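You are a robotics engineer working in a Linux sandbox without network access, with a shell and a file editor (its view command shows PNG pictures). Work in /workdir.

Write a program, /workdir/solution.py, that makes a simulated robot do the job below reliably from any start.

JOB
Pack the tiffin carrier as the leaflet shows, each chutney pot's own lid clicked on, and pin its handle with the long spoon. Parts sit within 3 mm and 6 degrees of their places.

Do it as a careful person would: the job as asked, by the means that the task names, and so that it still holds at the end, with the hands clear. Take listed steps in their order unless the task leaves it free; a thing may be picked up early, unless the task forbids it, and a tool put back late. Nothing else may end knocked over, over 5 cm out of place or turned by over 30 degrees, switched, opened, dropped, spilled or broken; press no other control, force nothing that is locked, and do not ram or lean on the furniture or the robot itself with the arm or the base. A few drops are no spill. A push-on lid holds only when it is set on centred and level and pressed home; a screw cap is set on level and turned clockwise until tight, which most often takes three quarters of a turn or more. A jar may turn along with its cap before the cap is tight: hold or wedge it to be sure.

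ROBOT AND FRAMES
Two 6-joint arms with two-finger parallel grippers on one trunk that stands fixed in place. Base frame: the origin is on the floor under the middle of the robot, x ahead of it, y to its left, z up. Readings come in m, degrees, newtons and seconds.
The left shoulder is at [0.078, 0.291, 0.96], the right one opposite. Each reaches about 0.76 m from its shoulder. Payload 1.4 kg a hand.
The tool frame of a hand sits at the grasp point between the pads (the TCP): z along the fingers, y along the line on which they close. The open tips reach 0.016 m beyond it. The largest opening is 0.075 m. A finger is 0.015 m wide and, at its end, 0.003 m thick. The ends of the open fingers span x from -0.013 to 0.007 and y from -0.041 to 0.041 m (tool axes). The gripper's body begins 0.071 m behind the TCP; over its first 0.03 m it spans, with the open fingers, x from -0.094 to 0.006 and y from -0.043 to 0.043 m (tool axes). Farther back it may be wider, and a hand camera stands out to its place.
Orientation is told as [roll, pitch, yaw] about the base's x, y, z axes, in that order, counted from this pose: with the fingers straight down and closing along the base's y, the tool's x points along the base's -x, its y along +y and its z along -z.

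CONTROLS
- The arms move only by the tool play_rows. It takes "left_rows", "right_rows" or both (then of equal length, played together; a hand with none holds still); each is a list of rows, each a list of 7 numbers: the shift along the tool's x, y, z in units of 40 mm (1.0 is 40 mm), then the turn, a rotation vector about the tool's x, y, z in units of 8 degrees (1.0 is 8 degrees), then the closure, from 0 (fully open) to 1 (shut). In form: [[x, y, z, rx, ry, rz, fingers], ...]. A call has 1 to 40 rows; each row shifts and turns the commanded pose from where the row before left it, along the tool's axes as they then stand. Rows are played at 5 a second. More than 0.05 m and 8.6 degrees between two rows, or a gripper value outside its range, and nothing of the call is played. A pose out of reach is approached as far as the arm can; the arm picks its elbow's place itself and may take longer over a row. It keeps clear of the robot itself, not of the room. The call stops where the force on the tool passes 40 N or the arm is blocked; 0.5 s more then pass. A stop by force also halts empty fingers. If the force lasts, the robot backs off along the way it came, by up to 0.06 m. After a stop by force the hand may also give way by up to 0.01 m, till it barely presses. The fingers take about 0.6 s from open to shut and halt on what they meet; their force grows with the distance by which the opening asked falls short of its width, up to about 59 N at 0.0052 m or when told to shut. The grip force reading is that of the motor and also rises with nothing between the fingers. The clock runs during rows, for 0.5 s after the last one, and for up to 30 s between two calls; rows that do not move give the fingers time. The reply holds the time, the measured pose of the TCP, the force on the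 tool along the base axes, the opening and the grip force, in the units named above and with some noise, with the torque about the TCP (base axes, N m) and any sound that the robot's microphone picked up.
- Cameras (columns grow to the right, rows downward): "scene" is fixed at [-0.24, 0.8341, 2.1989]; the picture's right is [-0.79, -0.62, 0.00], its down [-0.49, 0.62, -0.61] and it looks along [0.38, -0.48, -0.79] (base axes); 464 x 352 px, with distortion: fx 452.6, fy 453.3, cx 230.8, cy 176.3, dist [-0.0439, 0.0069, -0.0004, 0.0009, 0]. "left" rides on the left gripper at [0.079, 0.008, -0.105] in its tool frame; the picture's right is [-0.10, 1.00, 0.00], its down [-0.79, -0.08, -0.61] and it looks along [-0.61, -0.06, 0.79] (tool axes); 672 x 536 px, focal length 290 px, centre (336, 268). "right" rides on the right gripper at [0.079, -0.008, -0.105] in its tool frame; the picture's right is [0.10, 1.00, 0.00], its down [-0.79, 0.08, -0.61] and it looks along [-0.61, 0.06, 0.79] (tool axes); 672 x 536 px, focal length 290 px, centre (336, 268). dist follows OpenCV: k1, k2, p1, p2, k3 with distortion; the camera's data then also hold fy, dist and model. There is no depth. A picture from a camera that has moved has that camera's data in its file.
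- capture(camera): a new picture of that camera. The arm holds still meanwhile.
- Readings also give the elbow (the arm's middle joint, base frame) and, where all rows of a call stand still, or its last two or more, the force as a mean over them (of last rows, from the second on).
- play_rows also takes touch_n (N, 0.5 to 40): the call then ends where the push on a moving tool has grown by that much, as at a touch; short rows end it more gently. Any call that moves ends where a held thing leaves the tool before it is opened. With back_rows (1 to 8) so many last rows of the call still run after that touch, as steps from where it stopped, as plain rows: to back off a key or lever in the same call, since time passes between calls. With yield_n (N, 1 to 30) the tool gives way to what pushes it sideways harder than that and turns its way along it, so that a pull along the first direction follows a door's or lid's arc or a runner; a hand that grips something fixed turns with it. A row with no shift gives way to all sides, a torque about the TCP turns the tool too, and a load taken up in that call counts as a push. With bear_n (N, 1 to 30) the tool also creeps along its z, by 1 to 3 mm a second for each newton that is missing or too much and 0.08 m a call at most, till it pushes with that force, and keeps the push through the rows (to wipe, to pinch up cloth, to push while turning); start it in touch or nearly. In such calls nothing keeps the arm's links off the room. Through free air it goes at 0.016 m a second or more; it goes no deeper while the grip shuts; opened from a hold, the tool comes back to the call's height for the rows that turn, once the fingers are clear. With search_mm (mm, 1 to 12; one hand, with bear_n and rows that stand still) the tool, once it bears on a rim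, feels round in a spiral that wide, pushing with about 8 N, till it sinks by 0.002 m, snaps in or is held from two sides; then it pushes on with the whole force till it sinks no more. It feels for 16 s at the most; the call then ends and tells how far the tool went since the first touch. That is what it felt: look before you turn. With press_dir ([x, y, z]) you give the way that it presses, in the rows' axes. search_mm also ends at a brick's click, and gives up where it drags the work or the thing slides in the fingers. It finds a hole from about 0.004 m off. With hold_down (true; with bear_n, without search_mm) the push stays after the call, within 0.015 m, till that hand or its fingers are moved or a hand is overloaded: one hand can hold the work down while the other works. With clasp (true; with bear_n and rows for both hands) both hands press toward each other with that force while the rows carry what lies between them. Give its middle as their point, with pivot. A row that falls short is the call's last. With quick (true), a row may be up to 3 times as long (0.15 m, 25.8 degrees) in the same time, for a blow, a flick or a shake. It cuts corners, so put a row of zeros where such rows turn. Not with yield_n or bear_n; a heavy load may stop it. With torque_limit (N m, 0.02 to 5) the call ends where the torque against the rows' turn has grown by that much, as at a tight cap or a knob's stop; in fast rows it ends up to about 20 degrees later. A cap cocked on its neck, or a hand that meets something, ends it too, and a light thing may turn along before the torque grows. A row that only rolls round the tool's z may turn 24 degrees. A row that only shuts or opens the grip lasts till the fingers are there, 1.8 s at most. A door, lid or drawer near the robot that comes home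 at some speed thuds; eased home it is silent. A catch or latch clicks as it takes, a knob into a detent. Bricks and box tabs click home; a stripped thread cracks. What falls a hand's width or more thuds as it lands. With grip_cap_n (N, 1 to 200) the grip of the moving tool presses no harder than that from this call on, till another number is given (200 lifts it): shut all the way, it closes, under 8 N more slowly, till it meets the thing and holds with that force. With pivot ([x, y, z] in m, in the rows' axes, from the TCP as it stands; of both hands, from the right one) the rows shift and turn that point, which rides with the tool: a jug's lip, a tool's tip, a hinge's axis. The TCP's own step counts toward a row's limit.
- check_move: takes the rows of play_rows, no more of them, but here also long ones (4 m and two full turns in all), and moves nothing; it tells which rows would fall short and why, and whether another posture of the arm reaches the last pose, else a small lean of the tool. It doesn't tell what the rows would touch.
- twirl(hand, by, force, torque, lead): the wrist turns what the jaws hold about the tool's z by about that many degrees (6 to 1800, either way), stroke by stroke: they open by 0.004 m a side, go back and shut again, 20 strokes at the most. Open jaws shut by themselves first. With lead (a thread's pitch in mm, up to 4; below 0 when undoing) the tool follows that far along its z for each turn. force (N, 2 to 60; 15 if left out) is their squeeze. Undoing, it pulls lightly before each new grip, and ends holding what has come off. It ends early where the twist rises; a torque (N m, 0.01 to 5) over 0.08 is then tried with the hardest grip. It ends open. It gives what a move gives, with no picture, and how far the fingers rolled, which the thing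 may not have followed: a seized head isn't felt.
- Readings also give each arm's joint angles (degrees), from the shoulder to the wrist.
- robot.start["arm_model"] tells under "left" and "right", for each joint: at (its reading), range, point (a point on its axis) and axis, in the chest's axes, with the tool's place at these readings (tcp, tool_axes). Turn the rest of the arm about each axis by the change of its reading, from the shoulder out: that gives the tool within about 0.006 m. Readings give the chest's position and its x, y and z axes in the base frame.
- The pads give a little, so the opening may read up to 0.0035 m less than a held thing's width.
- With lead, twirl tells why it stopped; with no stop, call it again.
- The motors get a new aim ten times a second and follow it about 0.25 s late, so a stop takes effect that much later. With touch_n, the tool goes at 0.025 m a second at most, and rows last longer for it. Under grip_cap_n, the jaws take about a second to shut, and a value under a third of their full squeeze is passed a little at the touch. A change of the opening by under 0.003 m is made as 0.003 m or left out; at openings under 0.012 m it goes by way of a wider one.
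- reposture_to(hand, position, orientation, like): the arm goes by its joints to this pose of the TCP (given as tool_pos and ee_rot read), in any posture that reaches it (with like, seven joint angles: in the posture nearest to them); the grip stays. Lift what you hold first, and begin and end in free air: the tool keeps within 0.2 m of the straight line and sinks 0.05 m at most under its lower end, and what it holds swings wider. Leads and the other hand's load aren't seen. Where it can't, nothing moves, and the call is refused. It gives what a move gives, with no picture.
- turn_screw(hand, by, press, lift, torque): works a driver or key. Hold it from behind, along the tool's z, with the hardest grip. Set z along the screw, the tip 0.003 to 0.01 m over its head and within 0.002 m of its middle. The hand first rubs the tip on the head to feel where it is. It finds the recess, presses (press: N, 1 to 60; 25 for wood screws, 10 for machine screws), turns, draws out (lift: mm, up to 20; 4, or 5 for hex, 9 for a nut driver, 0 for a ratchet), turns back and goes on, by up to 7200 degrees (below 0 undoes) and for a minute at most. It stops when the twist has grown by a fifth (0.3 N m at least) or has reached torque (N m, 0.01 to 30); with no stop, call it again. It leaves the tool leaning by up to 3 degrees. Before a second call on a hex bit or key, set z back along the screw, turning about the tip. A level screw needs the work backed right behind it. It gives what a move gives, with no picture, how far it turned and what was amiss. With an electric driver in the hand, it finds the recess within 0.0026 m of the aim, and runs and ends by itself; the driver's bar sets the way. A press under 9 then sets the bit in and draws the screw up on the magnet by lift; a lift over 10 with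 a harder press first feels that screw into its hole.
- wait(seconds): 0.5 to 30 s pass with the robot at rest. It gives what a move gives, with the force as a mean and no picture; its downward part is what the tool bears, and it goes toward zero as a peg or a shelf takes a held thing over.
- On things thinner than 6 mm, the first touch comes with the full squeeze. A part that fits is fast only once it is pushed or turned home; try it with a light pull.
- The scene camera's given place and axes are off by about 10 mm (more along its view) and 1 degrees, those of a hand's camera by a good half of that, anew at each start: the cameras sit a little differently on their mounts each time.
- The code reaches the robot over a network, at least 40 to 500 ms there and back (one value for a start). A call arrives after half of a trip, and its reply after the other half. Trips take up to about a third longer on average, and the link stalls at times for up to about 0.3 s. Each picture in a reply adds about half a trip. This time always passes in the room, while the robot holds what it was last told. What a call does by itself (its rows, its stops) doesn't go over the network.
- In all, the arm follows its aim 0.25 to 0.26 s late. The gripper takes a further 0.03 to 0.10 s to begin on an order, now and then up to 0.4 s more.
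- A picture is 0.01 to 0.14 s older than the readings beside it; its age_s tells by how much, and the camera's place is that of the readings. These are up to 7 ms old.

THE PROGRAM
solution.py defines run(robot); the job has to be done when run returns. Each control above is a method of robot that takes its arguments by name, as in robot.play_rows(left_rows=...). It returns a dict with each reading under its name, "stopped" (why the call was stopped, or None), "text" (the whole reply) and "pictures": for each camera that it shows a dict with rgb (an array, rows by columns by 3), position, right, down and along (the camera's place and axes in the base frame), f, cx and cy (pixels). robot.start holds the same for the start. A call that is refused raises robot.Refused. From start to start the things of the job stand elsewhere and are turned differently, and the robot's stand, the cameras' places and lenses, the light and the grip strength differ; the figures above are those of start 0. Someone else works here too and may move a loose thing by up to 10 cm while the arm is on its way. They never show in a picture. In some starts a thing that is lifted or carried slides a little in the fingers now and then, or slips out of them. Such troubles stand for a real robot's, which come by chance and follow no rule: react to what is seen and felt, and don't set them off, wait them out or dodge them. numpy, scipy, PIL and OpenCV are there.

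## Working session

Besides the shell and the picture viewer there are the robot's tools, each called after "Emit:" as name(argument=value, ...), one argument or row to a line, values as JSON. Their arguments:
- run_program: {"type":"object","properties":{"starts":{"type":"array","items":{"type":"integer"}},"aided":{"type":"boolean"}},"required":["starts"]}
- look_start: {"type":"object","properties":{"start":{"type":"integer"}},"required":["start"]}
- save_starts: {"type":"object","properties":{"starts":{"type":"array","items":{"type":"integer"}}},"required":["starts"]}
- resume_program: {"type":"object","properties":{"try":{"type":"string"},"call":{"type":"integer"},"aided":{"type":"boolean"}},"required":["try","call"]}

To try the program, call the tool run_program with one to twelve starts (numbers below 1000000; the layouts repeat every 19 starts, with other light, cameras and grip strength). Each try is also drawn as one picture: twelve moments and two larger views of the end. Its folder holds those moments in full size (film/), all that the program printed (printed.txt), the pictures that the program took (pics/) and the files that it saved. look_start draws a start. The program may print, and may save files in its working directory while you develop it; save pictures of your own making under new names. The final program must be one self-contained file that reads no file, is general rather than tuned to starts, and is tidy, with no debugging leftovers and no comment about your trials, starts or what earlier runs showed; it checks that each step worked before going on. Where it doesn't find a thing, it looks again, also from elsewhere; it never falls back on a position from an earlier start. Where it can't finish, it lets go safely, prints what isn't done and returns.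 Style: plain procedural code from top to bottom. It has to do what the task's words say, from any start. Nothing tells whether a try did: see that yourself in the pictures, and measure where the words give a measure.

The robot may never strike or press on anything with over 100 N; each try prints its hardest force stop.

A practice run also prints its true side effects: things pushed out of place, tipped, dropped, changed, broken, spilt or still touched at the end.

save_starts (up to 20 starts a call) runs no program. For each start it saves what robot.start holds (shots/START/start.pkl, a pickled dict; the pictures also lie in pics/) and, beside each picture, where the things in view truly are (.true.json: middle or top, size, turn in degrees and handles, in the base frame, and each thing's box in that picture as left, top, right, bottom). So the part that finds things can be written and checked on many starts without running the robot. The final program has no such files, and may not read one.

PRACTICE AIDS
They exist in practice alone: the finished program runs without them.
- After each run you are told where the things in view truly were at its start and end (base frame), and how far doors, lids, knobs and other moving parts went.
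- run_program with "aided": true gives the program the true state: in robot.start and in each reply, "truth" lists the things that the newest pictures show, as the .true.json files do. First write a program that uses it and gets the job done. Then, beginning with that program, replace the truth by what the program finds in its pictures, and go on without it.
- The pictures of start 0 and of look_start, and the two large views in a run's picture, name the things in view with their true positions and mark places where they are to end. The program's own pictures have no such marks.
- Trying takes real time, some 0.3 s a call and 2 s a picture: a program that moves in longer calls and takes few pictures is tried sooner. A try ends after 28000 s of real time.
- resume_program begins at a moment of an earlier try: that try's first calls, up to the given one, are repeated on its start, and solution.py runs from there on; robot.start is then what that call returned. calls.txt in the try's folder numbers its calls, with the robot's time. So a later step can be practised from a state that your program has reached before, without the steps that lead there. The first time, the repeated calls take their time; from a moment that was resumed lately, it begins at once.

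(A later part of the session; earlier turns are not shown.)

```bash
cd /workdir; cat dev/kin2.py; cat dev/base0.py; cat dev/cam.py; cat dev/vis0.py
```

```text
import numpy as np
import cv2
from scipy.spatial.transform import Rotation

SIDE = {"left": 1, "right": -1}
LIMITS = np.array([[-148, 173], [-88, 118], [20, 175], [-88, 88], [2, 178], [-118, 118]], float)
DOWN = np.diag([-1.0, 1.0, -1.0])


def pose(p=(0, 0, 0), R=np.eye(3)):
    p = np.asarray(p, float)
    T = np.zeros(np.broadcast_shapes(p.shape[:-1], R.shape[:-2]) + (4, 4))
    T[..., :3, :3], T[..., :3, 3], T[..., 3, 3] = R, p, 1
    return T


def turn(v):
    return Rotation.from_rotvec(v, degrees=True).as_matrix()


def turn_of(R):
    return Rotation.from_matrix(R).as_rotvec(degrees=True)


def joints(hand, T):
    s, x, z = SIDE[hand], T[..., :3, 0], T[..., :3, 2]
    wrist = T[..., :3, 3] - 166.3 * z - 44 * x - [60, 300 * s, 960]
    heading = np.arctan2(wrist[..., 1], wrist[..., 0])
    c, n = np.cos(heading), np.sin(heading)
    dip = np.arctan2(-z[..., 2], z[..., 0] * c + z[..., 1] * n)
    swing = np.arcsin(np.clip(z[..., 1] * c - z[..., 0] * n, -1, 1))
    out = np.hypot(wrist[..., 0], wrist[..., 1]) - 20 - 74 * np.cos(dip)
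    up = wrist[..., 2] + 74 * np.sin(dip)
    upper, fore = 264, np.hypot(245, 60)
    bend = np.arccos(np.clip((out**2 + up**2 - upper**2 - fore**2) / (2 * upper * fore), -1, 1))
    shoulder = np.arctan2(out, up) - np.arctan2(fore * np.sin(bend), upper + fore * np.cos(bend))
    elbow = bend + np.arctan2(60, 245)
    x0 = -np.stack([np.sin(dip) * c, np.sin(dip) * n, np.cos(dip)], -1)
    roll = np.arctan2((np.cross(x0, x) * z).sum(-1), (x0 * x).sum(-1))
    return np.degrees(np.stack([-s * heading, shoulder, elbow, dip + np.pi / 2 - shoulder - elbow,
                                np.pi / 2 + s * swing, -s * roll], -1))


def chain(hand, q):
    s = SIDE[hand]
    p, R, axes, points = np.array([60.0, 300 * s, 960]), np.eye(3), [], []
    own = np.array([[0, 0, -s], [0, 1, 0], [0, 1, 0], [0, 1, 0], [0, 0, s], [-s, 0, 0]])
    links = [[20, 0, 0], [0, 0, 264], [245, 0, 60], [74, 0, 0], [0, 0, 0], [166.3, 0, -44]]
    for axis, Q, link in zip(own, turn(own * (q - [0, 0, 90, 0, 90, 0])[:, None]), links):
        axes.append(R @ axis)
        points.append(p)
        R = R @ Q
        p = p + R @ link
    return pose(p, R @ [[0, 0, 1], [0, 1, 0], [-1, 0, 0]]), np.array(axes), np.array(points)


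def facing(heading, lean, tilt=0):
    angles = np.stack(np.broadcast_arrays(heading, tilt, -np.asarray(lean)), -1)
    return Rotation.from_euler("ZXY", angles, degrees=True).as_matrix() @ DOWN
import numpy as np, cv2, pickle
from scipy.spatial.transform import Rotation as Rot
np.set_printoptions(precision=4, suppress=True, linewidth=200)
R0 = np.diag([-1., 1., -1.])
S = {}
def log(*a): print(*a,file=open('log.txt','a'))
def rpy(a): return Rot.from_euler('xyz', a, degrees=True).as_matrix() @ R0
def torpy(R): return Rot.from_matrix(R @ R0).as_euler('xyz', degrees=True)
def meas(h, r=None):
    r = r or S['r']
    return np.array(r[h+'_tool_pos']), rpy(r[h+'_ee_rot'])
def init(robot):
    S['robot'] = robot; S['r'] = robot.start
    for h in ('left','right'):
        p,R = meas(h); S[h] = dict(p=p,R=R,g=0.0)
def rows_to(h,p,R,g=None,step=0.04,turn=8,hold=0):
    c=S[h]; p=np.array(p,float)
    if g is None: g=c['g']
    rv=Rot.from_matrix(c['R'].T@R).as_rotvec()
    n=max(1,int(np.ceil(max(np.linalg.norm(p-c['p'])/step,np.degrees(np.linalg.norm(rv))/turn))))
    rows=[]; Rc=c['R']; d=(p-c['p'])/n
    for i in range(n):
        rows.append([*(Rc.T@d/0.04),*(np.degrees(rv)/n/8),g]); Rc=Rc@Rot.from_rotvec(rv/n).as_matrix()
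    rows+= [[0]*6+[g]]*hold
    c.update(p=p,R=R,g=g)
    return [[float(x) for x in r] for r in rows]
def move(h,p,R,g=None,step=0.04,turn=8,hold=0,**kw):
    rows=rows_to(h,p,R,g,step,turn,hold)
    for i in range(0,len(rows),40):
        r=S['robot'].play_rows(**{h+'_rows':rows[i:i+40]},**kw); S['r']=r
    q,Q=meas(h)
    log(h,'cmd',np.array(p),torpy(R).round(1),'err',((q-p)*1000).round(1),np.degrees(Rot.from_matrix(Q@R.T).as_rotvec()).round(1),'F',r[h+'_force'],'J',r[h+'_joint angles'],'open',r[h+'_opening'],r[h+'_finger_force'],'stop',r['stopped'],'t',r['clock'])
    return r
def cap(c):
    r=S['robot'].capture(camera=c)
    pic=dict(r['pictures'][c]); pic['hand']=c; pic['read']={k:v for k,v in S['r'].items() if k not in('pictures','text','truth')}; pic['truth']=r.get('truth')
    pic['rgb']=cv2.imencode('.png',pic['rgb'])[1]
    S['n']=S.get('n',0)+1
    pickle.dump(pic,open('c%03d.pkl'%S['n'],'wb'))
    return r
LIM=np.array([[-148,173],[-88,118],[16,175],[-88,88],[2,178],[-118,118]],float)
def ik(h,p,R):
    s=1 if h=='left' else -1
    W=np.asarray(p)-0.1663*R[:,2]-0.044*R[:,0]-[0.06,0.3*s,0.96]
    a=np.arctan2(W[1],W[0]); er=np.array([np.cos(a),np.sin(a),0]); et=np.array([-er[1],er[0],0]); z=R[:,2]
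    phi=np.arctan2(-z[2],z@er); side=np.arcsin(np.clip(z@et,-1,1))
    r=np.hypot(W[0],W[1])-0.02-0.074*np.cos(phi); u=W[2]+0.074*np.sin(phi)
    d=np.hypot(r,u); l1,l2=0.264,np.hypot(0.245,0.06)
    c=(d*d-l1*l1-l2*l2)/(2*l1*l2)
    if abs(c)>=1: return None
    e=np.arccos(c); q1=np.arctan2(r,u)-np.arctan2(l2*np.sin(e),l1+l2*np.cos(e)); q2=e+np.arctan2(0.06,0.245)
    q3=phi+np.pi/2-q1-q2
    x0=-(np.sin(phi)*er+np.cos(phi)*np.array([0,0,1.]))
    roll=np.arctan2(np.cross(x0,R[:,0])@z,x0@R[:,0])
    return np.degrees([-s*a,q1,q2,q3,np.pi/2+s*side,-s*roll])
def margin(h,p,R):
    q=ik(h,p,R)
    if q is None: return -99
    return float(min((q-LIM[:,0]).min(),(LIM[:,1]-q).min()))
def ori(az,lean,roll=0):
    return rpy([0,-lean,az])@Rot.from_euler('z',roll,degrees=True).as_matrix()
import numpy as np, json, cv2
np.set_printoptions(precision=4, suppress=True, linewidth=200)
def load(fn):
    c=json.load(open(fn[:-4]+'.json')); c['rgb']=cv2.imread(fn)[...,::-1].copy()
    c['p']=np.array(c['position']); R=np.array([c['right'],c['down'],c['along']]).T
    u,_,v=np.linalg.svd(R); c['R']=u@v
    return c
def ray(c,uv):
    uv=np.asarray(uv,float); d=np.stack([(uv[...,0]-c['cx'])/c['f'],(uv[...,1]-c['cy'])/c['f'],np.ones(uv.shape[:-1])],-1)
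    return d@c['R'].T
def onz(c,uv,z):
    d=ray(c,uv); return c['p']+d*((z-c['p'][2])/d[...,2])[...,None]
def proj(c,P):
    q=(np.asarray(P,float)-c['p'])@c['R']; return np.stack([c['f']*q[...,0]/q[...,2]+c['cx'],c['f']*q[...,1]/q[...,2]+c['cy']],-1)
import numpy as np, cv2, pickle, glob
from scipy.spatial.transform import Rotation as Rot
from scipy.optimize import least_squares
from cam import *
from base0 import rpy, torpy, ik
def lp(fn):
    c=pickle.load(open(fn,'rb')); c['rgb']=cv2.imdecode(c['rgb'],1)
    c['p']=np.array(c['position']); u,_,v=np.linalg.svd(np.array([c['right'],c['down'],c['along']]).T); c['R']=u@v
    c['cx']-=0.5; c['cy']-=0.5
    c['im']=c['rgb'].astype(np.float32); h=c['hand']
    if h!='scene': c['tp']=np.array(c['read'][h+'_tool_pos']); c['tR']=rpy(c['read'][h+'_ee_rot']); c['q']=np.array(c['read'][h+'_joint angles'])[[0,1,3,4,5,6]]
    return c
def sample(im,P):
    s=P.shape[:-1]; P=P.reshape(s[0],-1,2).astype(np.float32)
    return cv2.remap(im,P[...,0],P[...,1],cv2.INTER_LINEAR,borderMode=cv2.BORDER_REPLICATE).reshape(*s,-1)
def edges(im,uv,n,reach):
    t=np.arange(-reach-1.5,reach+1.51,0.5); tg=np.stack([-n[:,1],n[:,0]],1)
    P=uv[:,None,None]+t[None,:,None,None]*n[:,None,None]+np.array([-1,0,1.])[None,None,:,None]*tg[:,None,None]
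    v=sample(im,P).mean(2); g=np.linalg.norm(v[:,4:]+v[:,3:-1]-v[:,1:-3]-v[:,:-4],axis=2)/2; t=t[2:-2]
    pk=(g[:,1:-1]>=g[:,:-2])&(g[:,1:-1]>g[:,2:]); k=np.argmax(pk*g[:,1:-1]*np.exp(-0.5*(t[1:-1]/reach)**2),1)+1; i=np.arange(len(k))
    a,b,c=g[i,k-1],g[i,k],g[i,k+1]; off=t[k]+0.5*np.clip(0.5*(a-c)/(a-2*b+c-1e-9),-1,1)
    ok=pk[i,k-1]&(uv[:,0]>reach+3)&(uv[:,0]<im.shape[1]-reach-4)&(uv[:,1]>reach+3)&(uv[:,1]<im.shape[0]-reach-4)
    return uv+off[:,None]*n,b*ok
def moved(c,x):
    return dict(c,p=c['p']+x[:3]/1000,R=Rot.from_rotvec(np.radians(x[3:6])).as_matrix()@c['R'])
def outline(c,centre,prof,n=48):
    a=np.linspace(0,2*np.pi,120,endpoint=False)
    P=(np.stack([prof[:,:1]*np.cos(a),prof[:,:1]*np.sin(a),prof[:,1:]+0*a],-1).reshape(-1,3)+centre); U=proj(c,P)
    b=np.linspace(0,2*np.pi,n,endpoint=False); N=np.stack([np.cos(b),np.sin(b)],1); k=np.argmax(U@N.T,0)
    return P[k],U[k],N,k//120,a[k%120]
def fmask(h):
    m=np.zeros((536,672),np.uint8)
    cv2.fillPoly(m,[np.int32([[20,536],[20,370],[235,205],[295,205],[295,360],[385,360],[385,205],[445,205],[650,370],[650,536]])],1); return m
```

```bash
cd /workdir; cat dev/feas.py dev/fing.py dev/fit2.py dev/e7.py tools_truth.py dev/mont.py; ls v runs/*; 
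```

```text
import numpy as np
from scipy.spatial.transform import Rotation as Rot
np.set_printoptions(precision=1, suppress=True, linewidth=200)
R0=np.diag([-1.,1,-1]); LIM=np.array([[-148,173],[-88,118],[20,175],[-88,88],[2,178],[-118,118]],float)
def ik(s,p,R):
    W=p-166.3*R[...,2]-44*R[...,0]-[60,300*s,960]; z=R[...,2]
    a=np.arctan2(W[...,1],W[...,0]); c,n=np.cos(a),np.sin(a)
    phi=np.arctan2(-z[...,2],z[...,0]*c+z[...,1]*n); side=np.arcsin(np.clip(z[...,1]*c-z[...,0]*n,-1,1))
    r=np.hypot(W[...,0],W[...,1])-20-74*np.cos(phi); u=W[...,2]+74*np.sin(phi); l1,l2=264,np.hypot(245,60)
    e=np.arccos(np.clip((r*r+u*u-l1*l1-l2*l2)/(2*l1*l2),-1,1)); q1=np.arctan2(r,u)-np.arctan2(l2*np.sin(e),l1+l2*np.cos(e)); q2=e+np.arctan2(60,245)
    x0=-np.stack([np.sin(phi)*c,np.sin(phi)*n,np.cos(phi)],-1)
    roll=np.arctan2((np.cross(x0,R[...,0])*z).sum(-1),(x0*R[...,0]).sum(-1))
    return np.degrees(np.stack([-s*a,q1,q2,phi+np.pi/2-q1-q2,np.pi/2+s*side,-s*roll],-1))
def margin(s,p,R):
    q=ik(s,p,R); return np.minimum(q-LIM[:,0],LIM[:,1]-q).min(-1)
def mx(*a):
    o=a[0]
    for b in a[1:]: o=np.maximum(o,b)
    return o
def gap(p,R,w,P):
    L=((P[None]-p[:,None])@R).astype(np.float32); x,y,z=L[...,0],abs(L[...,1]),L[...,2]; t=y-w/2
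    f=mx(-t,x-7,z-16,-70-z,(-x-2.5-0.84*(15.5-z))*.766,np.minimum(t-2.7-.15*(16-z),99) if 0 else np.minimum(t-2.7-.15*(16-z),(t-6-.48*(-9-z))*.9),t-26)
    b=mx(abs(x+43.5)-50.5,t-26,abs(z+64)-7); r=mx(abs(x+44)-50,y-43,abs(z+86)-15); m=mx(np.hypot(x+44,y)-31,z+85)
    c=mx(abs(x-30)-72,y-20,abs(z+117)-14)
    return np.minimum.reduce([f,b,r,m,c]).min(1)
def ring(c,r,z,n=72):
    a=np.linspace(0,2*np.pi,n,endpoint=False); return np.stack([c[0]+r*np.cos(a),c[1]+r*np.sin(a),z+0*a],1)
def study(s,C,yaw,places,rad,zc,rim,tilts,leans,zg=10):
    Q=Rot.from_euler('z',yaw,degrees=True).as_matrix(); C=np.array([*C,0.]); out=[]
    G=np.stack(np.meshgrid(tilts,leans,np.arange(-180,180,10)),-1).reshape(-1,3)
    R=Rot.from_euler('ZXY',np.c_[G[:,2],G[:,0],-G[:,1]],degrees=True).as_matrix()@R0
    up=np.array([[sx*70,y,z] for sx in(-1,1) for y in(-12.5,0,12.5) for z in np.arange(rim,914,6)])
    for i,pl in enumerate(places):
        P=np.concatenate([ring((0,0),65,rim),up]+[ring(o,rad,zc,24) for j,o in enumerate(places) if j!=i])@Q.T+C
        p=Q@[*pl,zc]+C-R@[1.5,0,zg]
        ok=(margin(s,p,R)>5)&(margin(s,p+[0,0,rim-zc+18],R)>5)
        if not ok.any(): out.append('none'); continue
        g=np.min([gap(p[ok]+[0,0,d],R[ok],2*rad+5,P) for d in(0,20,50)],0); k=np.argmax(np.minimum(g,8)-.05*abs(G[ok][:,0])); out.append('%5.1f %s'%(g[k],G[ok][k]))
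    print(C[:2],yaw,' | '.join(out))
if __name__=='__main__':
  ID=[(26.2,26.2),(-26.2,26.2),(-26.2,-26.2),(26.2,-26.2)]; VA=[(0,33),(-28.6,-16.5),(28.6,-16.5)]
  for tilts in ([0],[-10,-5,0,5,10]):
    print('idli',tilts)
    for C,y in (((566,74),-90),((540,0),-90),((500,0),-90),((450,0),-90),((400,0),-90),((400,60),-90),((380,-50),-90),((400,0),-50),((400,60),-45),((450,0),-50)): study(-1,C,y,ID,23,753,786,tilts,np.arange(-20,46,5))
  print('vada')
  for C,y in (((566,74),-90),((540,0),-90),((500,0),-90),((450,0),-90),((400,0),-90),((400,60),-90),((400,0),-50),((400,60),-45)): study(-1,C,y,VA,26,839,872,[-10,-5,0,5,10],np.arange(5,46,5))
  print('pot')
  for C,y in (((526,-68),-90),((540,0),-90),((400,0),-90),((400,-50),-90),((400,0),-50),((400,60),-45)): study(1,C,y,[(0,30),(0,-30)],22,804,829,[0],np.arange(15,46,5))
from vis0 import *
W=[.0752,.05,.026,.002]
obs={'A':dict(tipo=[(374,41),(414,45),(452,48),(492,51)],tipi=[(382,42),(422,46),(459,49),(498,52)],back=[(383,70),(422,72),(459,75)],pad=[(282,218),(349,224),(412,230),(470,236)],b1=[(335,88),(386,95),(430,100),(472,110)],b2=[(196,183),(262,190),(318,197),(378,205)],c1=[(130,262),(210,268),(282,270),(355,273)],c2=[(108,297),(192,303),(268,308),(342,312)],far=[(355,260),(402,264),(441,268)]),
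'B':dict(tipi=[(618,62),(579,59),(542,56),(505,52)],tipo=[(626,63),(587,60),(550,57),(514,54)],back=[(610,88),(574,85),(538,82)],far=[(611,282),(573,278),(535,275)],pad=[(709,246),(646,242),(586,238),(525,235)],b1=[(650,118),(607,115),(566,112),(525,108)],b2=[(812,255),(750,250),(692,247),(636,245)],c2=[(832,288),(768,284),(705,280),(645,280)])}
c=lp('../runs/005_start1/c001.pkl'); cam=dict(c,p=c['tR'].T@(c['p']-c['tp']),R=c['tR'].T@c['R'])
for h in ('left','right'):
    ps=[];Rs=[]
    for s in range(19):
        d=pickle.load(open(f'../shots/{s}/start.pkl','rb')); k=d['pictures'][h]; tR=np.array(d['arm_model'][h]['tool_axes']).T; tR=np.array(d['chest axes']).T@tR
        ps.append(tR.T@(k['position']-d[h+'_tool_pos'])); Rs.append(tR.T@np.array([k['right'],k['down'],k['along']]).T)
    print(h,np.mean(ps,0)*1000,np.std(ps,0)*1000,np.mean(Rs,0).T,np.std(Rs,0).max())
print([ (pickle.load(open(f'../shots/{s}/start.pkl','rb'))['pictures']['left']['f']) for s in range(19)])
for f,sg in(('A',-1),('B',1)):
    for n,U in obs[f].items():
        U=np.array(U)/1.5+[0,200]
        r=least_squares(lambda x:(proj(cam,np.array([x/1000+[0,sg*w/2,0] for w in W[:len(U)]]))-U).ravel(),np.zeros(3))
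        print(f,n,r.x.round(1),r.fun.std().round(1))
from vis0 import *
C=pickle.load(open('cams1.pkl','rb'))
def chain(h,q):
    s=1 if h=='left' else -1; q=np.radians(q); R=np.eye(3); p=np.array([0.06,0.3*s,0.96]); out=[]
    for ax,a,l in zip(([0,0,-s],[0,1,0],[0,1,0],[0,1,0],[0,0,s],[-s,0,0]),q-np.radians([0,0,90,0,90,0]),([.02,0,0],[0,0,.264],[.245,0,.06],[.074,0,0],[0,0,0],[.1663,0,-.044])):
        out.append((p,R@ax)); R=R@Rot.from_rotvec(np.array(ax)*a).as_matrix(); p=p+R@l
    return out,p
def basis(c,terms):
    ch,tcp=chain('right',c['q']); d=np.radians(1)*1000; cols=[]
    tw=[np.r_[np.cross(a,c['p']-p)*d,a] for p,a in ch]
    com=[(1.4,(ch[1][0]+ch[2][0])/2,1),(1.0,(ch[2][0]+ch[3][0])/2,2),(0.45,ch[4][0],3),(0.9,ch[4][0]+0.06*c['tR'][:,2],4)]
    tau=[sum(m*9.8*np.cross(x-ch[j][0],[0,0,-1])@ch[j][1] for m,x,k in com if k>=j) for j in range(6)]
    if 'j' in terms: cols+=tw
    if 'm' in terms: cols+=[np.r_[c['tR'][:,i],0,0,0] for i in range(3)]+[np.r_[0,0,0,c['tR'][:,i]]*.2 for i in range(3)]
    if 'g' in terms: cols+=[tw[j]*tau[j]*.1 for j in (1,2,3,4)]
    if 'b' in terms: cols+=[np.eye(6)[i] for i in range(3)]
    if 'r' in terms: cols+=[np.r_[np.cross(a,c['p']-ch[0][0])*d,a] for a in np.eye(3)[:2]]
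    if 't' in terms: cols+=[np.r_[np.cross(a,c['p']-tcp)*d,a] for a in np.eye(3)]
    if 'T' in terms: cols+=[np.r_[np.cross(a,c['p']-tcp)*d,a] for a in c['tR'].T]
    if 'k' in terms: cols+=[np.r_[np.cross(a,c['p']-tcp)*d,a] for p,a in (ch[0],ch[1],ch[4],ch[5])]
    if 's' in terms: cols+=[tw[j]*(c['q'][j]-[0,35,90,45,90,0][j])/100 for j in range(6)]
    return np.array(cols).T
for terms in ('jm','jmg','jmb','jmgb','jmgbT','jmgbt','jmgbk','jmgbs','jmgbsTtr'):
  for st in (1,5,11):
    D=[c for c in C if c['st']==st and c['rms']<0.35]
    Y=[np.r_[(c['p']-c['p0'])*1000,np.degrees(Rot.from_matrix(c['R']@c['R0'].T).as_rotvec())] for c in D]
    Ws=[np.linalg.cholesky(np.linalg.inv(np.linalg.inv(c['J'].T@c['J'])*1+np.diag([.5,.5,.5,.1,.1,.1])**2)).T for c in D]
    B=[basis(c,terms) for c in D]; n=B[0].shape[1]
    A=np.concatenate([w@b for w,b in zip(Ws,B)]+[np.eye(n)*.1]); y=np.concatenate([w@y for w,y in zip(Ws,Y)]+[np.zeros(n)])
    x=np.linalg.lstsq(A,y,rcond=None)[0]; r=np.array([y-b@x for y,b in zip(Y,B)])
    print(terms,st,'chi %.2f'%(A@x-y).std(),r.std(0).round(2),x.round(1) if len(terms)<6 else '')
import pickle,time
np.set_printoptions(precision=2, suppress=True, linewidth=200)
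def rd(r,h): return pose(np.array(r[h+'_tool_pos'])*1000,Rotation.from_euler('xyz',r[h+'_ee_rot'],degrees=True).as_matrix()@DOWN)
def between(A,B,n):
    v=turn_of(A[:3,:3].T@B[:3,:3]); f=np.arange(1,n+1)[:,None]/n
    return pose(A[:3,3]+f*(B[:3,3]-A[:3,3]),A[:3,:3]@turn(f*v))
def run(robot):
    h='right'; st=dict(c=rd(robot.start,h),m=rd(robot.start,h)); L=[]; t0=time.time()
    def send(Ts):
        rows=[]
        for T in Ts:
            D=np.linalg.inv(st['c'])@T; rows.append([*map(float,D[:3,3]/40),*map(float,turn_of(D[:3,:3])/8),0.0]); st['c']=T
        r=robot.play_rows(right_rows=rows); st['m']=rd(r,h); L.append((st['c'],st['m'],r['clock'],st.get('tag')))
    T0=pose([430,-150,860],facing(20,20)); send(between(st['c'],T0,14)); d=np.array([.17,.55,.42,.38,.28,.27])
    for i in range(12):
        st['tag']='tiny'; send([pose([0,0,0.02*(-1)**i])@st['c']]); print((st['m']-T0)[:3,3],file=open('o.txt','a'))
    for strat in 'ABC':
        rng=np.random.default_rng(0); out=[]
        for k in range(20):
            G=pose(T0[:3,3]+rng.uniform(-8,8,3),turn(rng.uniform(-1,1,3))@T0[:3,:3]); qg=joints(h,G); es=[]; boost=np.ones(6); last=np.zeros(6)
            for it in range(8):
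                st['tag']=(strat,k,it)
                q=joints(h,st['m']); e=qg-q; qc=joints(h,st['c'])
                if it==0: qc=qg+d*np.clip(e/0.1,-1,1)
                elif strat=='A': qc=qc+e*1.0
                else:
                    _,ax,pt=chain(h,q); J=np.r_[np.cross(ax,st['m'][:3,3]-pt).T*np.pi/180,ax.T*1.0]
                    if strat=='B': use=abs(e)*np.linalg.norm(J,axis=0)>0.25; dq=e*use
                    else:
                        best=None
                        for m in range(1,64):
                            use=np.array([m>>j&1 for j in range(6)],bool); x=np.linalg.solve(J[:,use].T@J[:,use]+0.1*np.eye(use.sum()),J[:,use].T@J@e)
                            cost=((J[:,use]@x-J@e)**2).sum()+0.1*x@x+((J[:,use]*0.05)**2).sum()
                            if best is None or cost<best[0]: dq=np.zeros(6); dq[use]=x; best=(cost,dq)
                        dq=best[1]
                    sg=np.sign(dq); boost=np.where(sg==last,boost+0.2,0.7); last=sg
                    qc=q+dq+sg*d*boost
                send(between(st['c'],chain(h,qc)[0],3 if it==0 else 1))
                es.append([np.linalg.norm((st['m']-G)[:2,3]),abs((st['m']-G)[2,3]),np.linalg.norm(turn_of(st['m'][:3,:3]@G[:3,:3].T))])
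            out.append(es)
        out=np.array(out); print(strat,'xy',np.sqrt((out[...,0]**2).mean(0)),'z',np.sqrt((out[...,1]**2).mean(0)),'rot',out[...,2].mean().round(2),'done',(np.minimum.accumulate(np.maximum(out[...,0],out[...,1]*.7),1)<0.5).mean(0))
    pickle.dump(L,open('L.pkl','wb')); print(time.time()-t0)
import json,glob
def truth(s):
    out=[]
    for f in sorted(glob.glob(f'/workdir/shots/{s}/pics/*.true.json')):
        for t in json.load(open(f))['things']:
            if not any(o['name']==t['name'] and o['centre']==t['centre'] for o in out): out.append(t)
    return out
import sys,glob
from PIL import Image, ImageDraw
def mont(files,out='/workdir/v/a.png',cols=3,scale=1.0,crop=None):
    ims=[]
    for f in files:
        a=Image.open(f).convert('RGB')
        if 'scene' not in f and '/film/' not in f: a=a.rotate(180)
        if crop: a=a.crop(crop)
        a=a.resize((int(a.width*scale),int(a.height*scale)),Image.LANCZOS); ImageDraw.Draw(a).text((3,3),f.split('/')[-1],fill=(255,255,0)); ims.append(a)
    w=max(a.width for a in ims); h=max(a.height for a in ims); cols=min(cols,len(ims))
    W=Image.new('RGB',(w*cols,h*((len(ims)+cols-1)//cols)))
    for i,a in enumerate(ims): W.paste(a,(w*(i%cols),h*(i//cols)))
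    W.save(out)
if __name__=='__main__':
    # mont.py RUN cols scale crop|- ids...
    d=glob.glob(f'/workdir/runs/{int(sys.argv[1]):03d}_*')[0]
    fs=[]
    for a in sys.argv[5:]:
        lo,hi=(a.split('-')*2)[:2] if '-' in a else (a,a)
        fs+=[f for f in sorted(glob.glob(d+'/pics/*.png'),key=lambda f:int(f.split('/')[-1].split('_')[0])) if int(lo)<=int(f.split('/')[-1].split('_')[0])<=int(hi)]
    mont(fs,cols=int(sys.argv[2]),scale=float(sys.argv[3]),crop=None if sys.argv[4]=='-' else tuple(map(int,sys.argv[4].split(','))))
runs/002_start1:
pics

runs/003_start0:
calls.txt
film
film.png
pics
printed.txt
solution.py

runs/004_start15:
calls.txt
film
film.png
pics
printed.txt
solution.py

runs/005_start1:
c001.pkl
c002.pkl
c003.pkl
c004.pkl
c005.pkl
c006.pkl
c007.pkl
c008.pkl
c009.pkl
c010.pkl
c011.pkl
c012.pkl
c013.pkl
c014.pkl
c015.pkl
c016.pkl
c017.pkl
c018.pkl
c019.pkl
c020.pkl
c021.pkl
c022.pkl
c023.pkl
c024.pkl
c025.pkl
c026.pkl
c027.pkl
c028.pkl
c029.pkl
c030.pkl
c031.pkl
c032.pkl
c033.pkl
c034.pkl
c035.pkl
c036.pkl
c037.pkl
c038.pkl
c039.pkl
c040.pkl
c041.pkl
c042.pkl
c043.pkl
c044.pkl
c045.pkl
c046.pkl
c047.pkl
c048.pkl
c049.pkl
c050.pkl
c051.pkl
c052.pkl
c053.pkl
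c054.pkl
calls.txt
film
film.png
log.txt
pics
printed.txt
solution.py

runs/005_start11:
c001.pkl
c002.pkl
c003.pkl
c004.pkl
c005.pkl
c006.pkl
c007.pkl
c008.pkl
c009.pkl
c010.pkl
c011.pkl
c012.pkl
c013.pkl
c014.pkl
c015.pkl
c016.pkl
c017.pkl
c018.pkl
c019.pkl
c020.pkl
c021.pkl
c022.pkl
c023.pkl
c024.pkl
c025.pkl
c026.pkl
c027.pkl
c028.pkl
c029.pkl
c030.pkl
c031.pkl
c032.pkl
c033.pkl
c034.pkl
c035.pkl
c036.pkl
c037.pkl
c038.pkl
c039.pkl
c040.pkl
c041.pkl
c042.pkl
c043.pkl
c044.pkl
c045.pkl
c046.pkl
c047.pkl
c048.pkl
c049.pkl
c050.pkl
c051.pkl
c052.pkl
c053.pkl
c054.pkl
calls.txt
film
film.png
log.txt
pics
printed.txt
solution.py

runs/005_start5:
c001.pkl
c002.pkl
c003.pkl
c004.pkl
c005.pkl
c006.pkl
c007.pkl
c008.pkl
c009.pkl
c010.pkl
c011.pkl
c012.pkl
c013.pkl
c014.pkl
c015.pkl
c016.pkl
c017.pkl
c018.pkl
c019.pkl
c020.pkl
c021.pkl
c022.pkl
c023.pkl
c024.pkl
c025.pkl
c026.pkl
c027.pkl
c028.pkl
c029.pkl
c030.pkl
c031.pkl
c032.pkl
c033.pkl
c034.pkl
c035.pkl
c036.pkl
c037.pkl
c038.pkl
c039.pkl
c040.pkl
c041.pkl
c042.pkl
c043.pkl
c044.pkl
c045.pkl
c046.pkl
c047.pkl
c048.pkl
c049.pkl
c050.pkl
c051.pkl
c052.pkl
c053.pkl
c054.pkl
calls.txt
film
film.png
log.txt
pics
printed.txt
solution.py

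runs/006_start15:
c001.pkl
c002.pkl
c003.pkl
c004.pkl
c005.pkl
c006.pkl
calls.txt
film
film.png
log.txt
o.txt
pics
printed.txt
solution.py

runs/007_start13:
D.pkl
c001.pkl
c002.pkl
c003.pkl
c004.pkl
c005.pkl
c006.pkl
calls.txt
film
film.png
log.txt
pics
printed.txt
solution.py

runs/007_start5:
D.pkl
calls.txt
film
film.png
log.txt
pics
printed.txt
solution.py

runs/008_start13:
c001.pkl
c002.pkl
c003.pkl
c004.pkl
c005.pkl
c006.pkl
c007.pkl
c008.pkl
c009.pkl
c010.pkl
c011.pkl
c012.pkl
c013.pkl
c014.pkl
calls.txt
film
film.png
log.txt
pics
printed.txt
solution.py

runs/009_start13:
L.pkl
calls.txt
film
film.png
o.txt
pics
printed.txt
solution.py

runs/009_start18:
L.pkl
calls.txt
film
film.png
o.txt
pics
printed.txt
solution.py

v:
a.png
b.png
leaflet.png
ref.png
```

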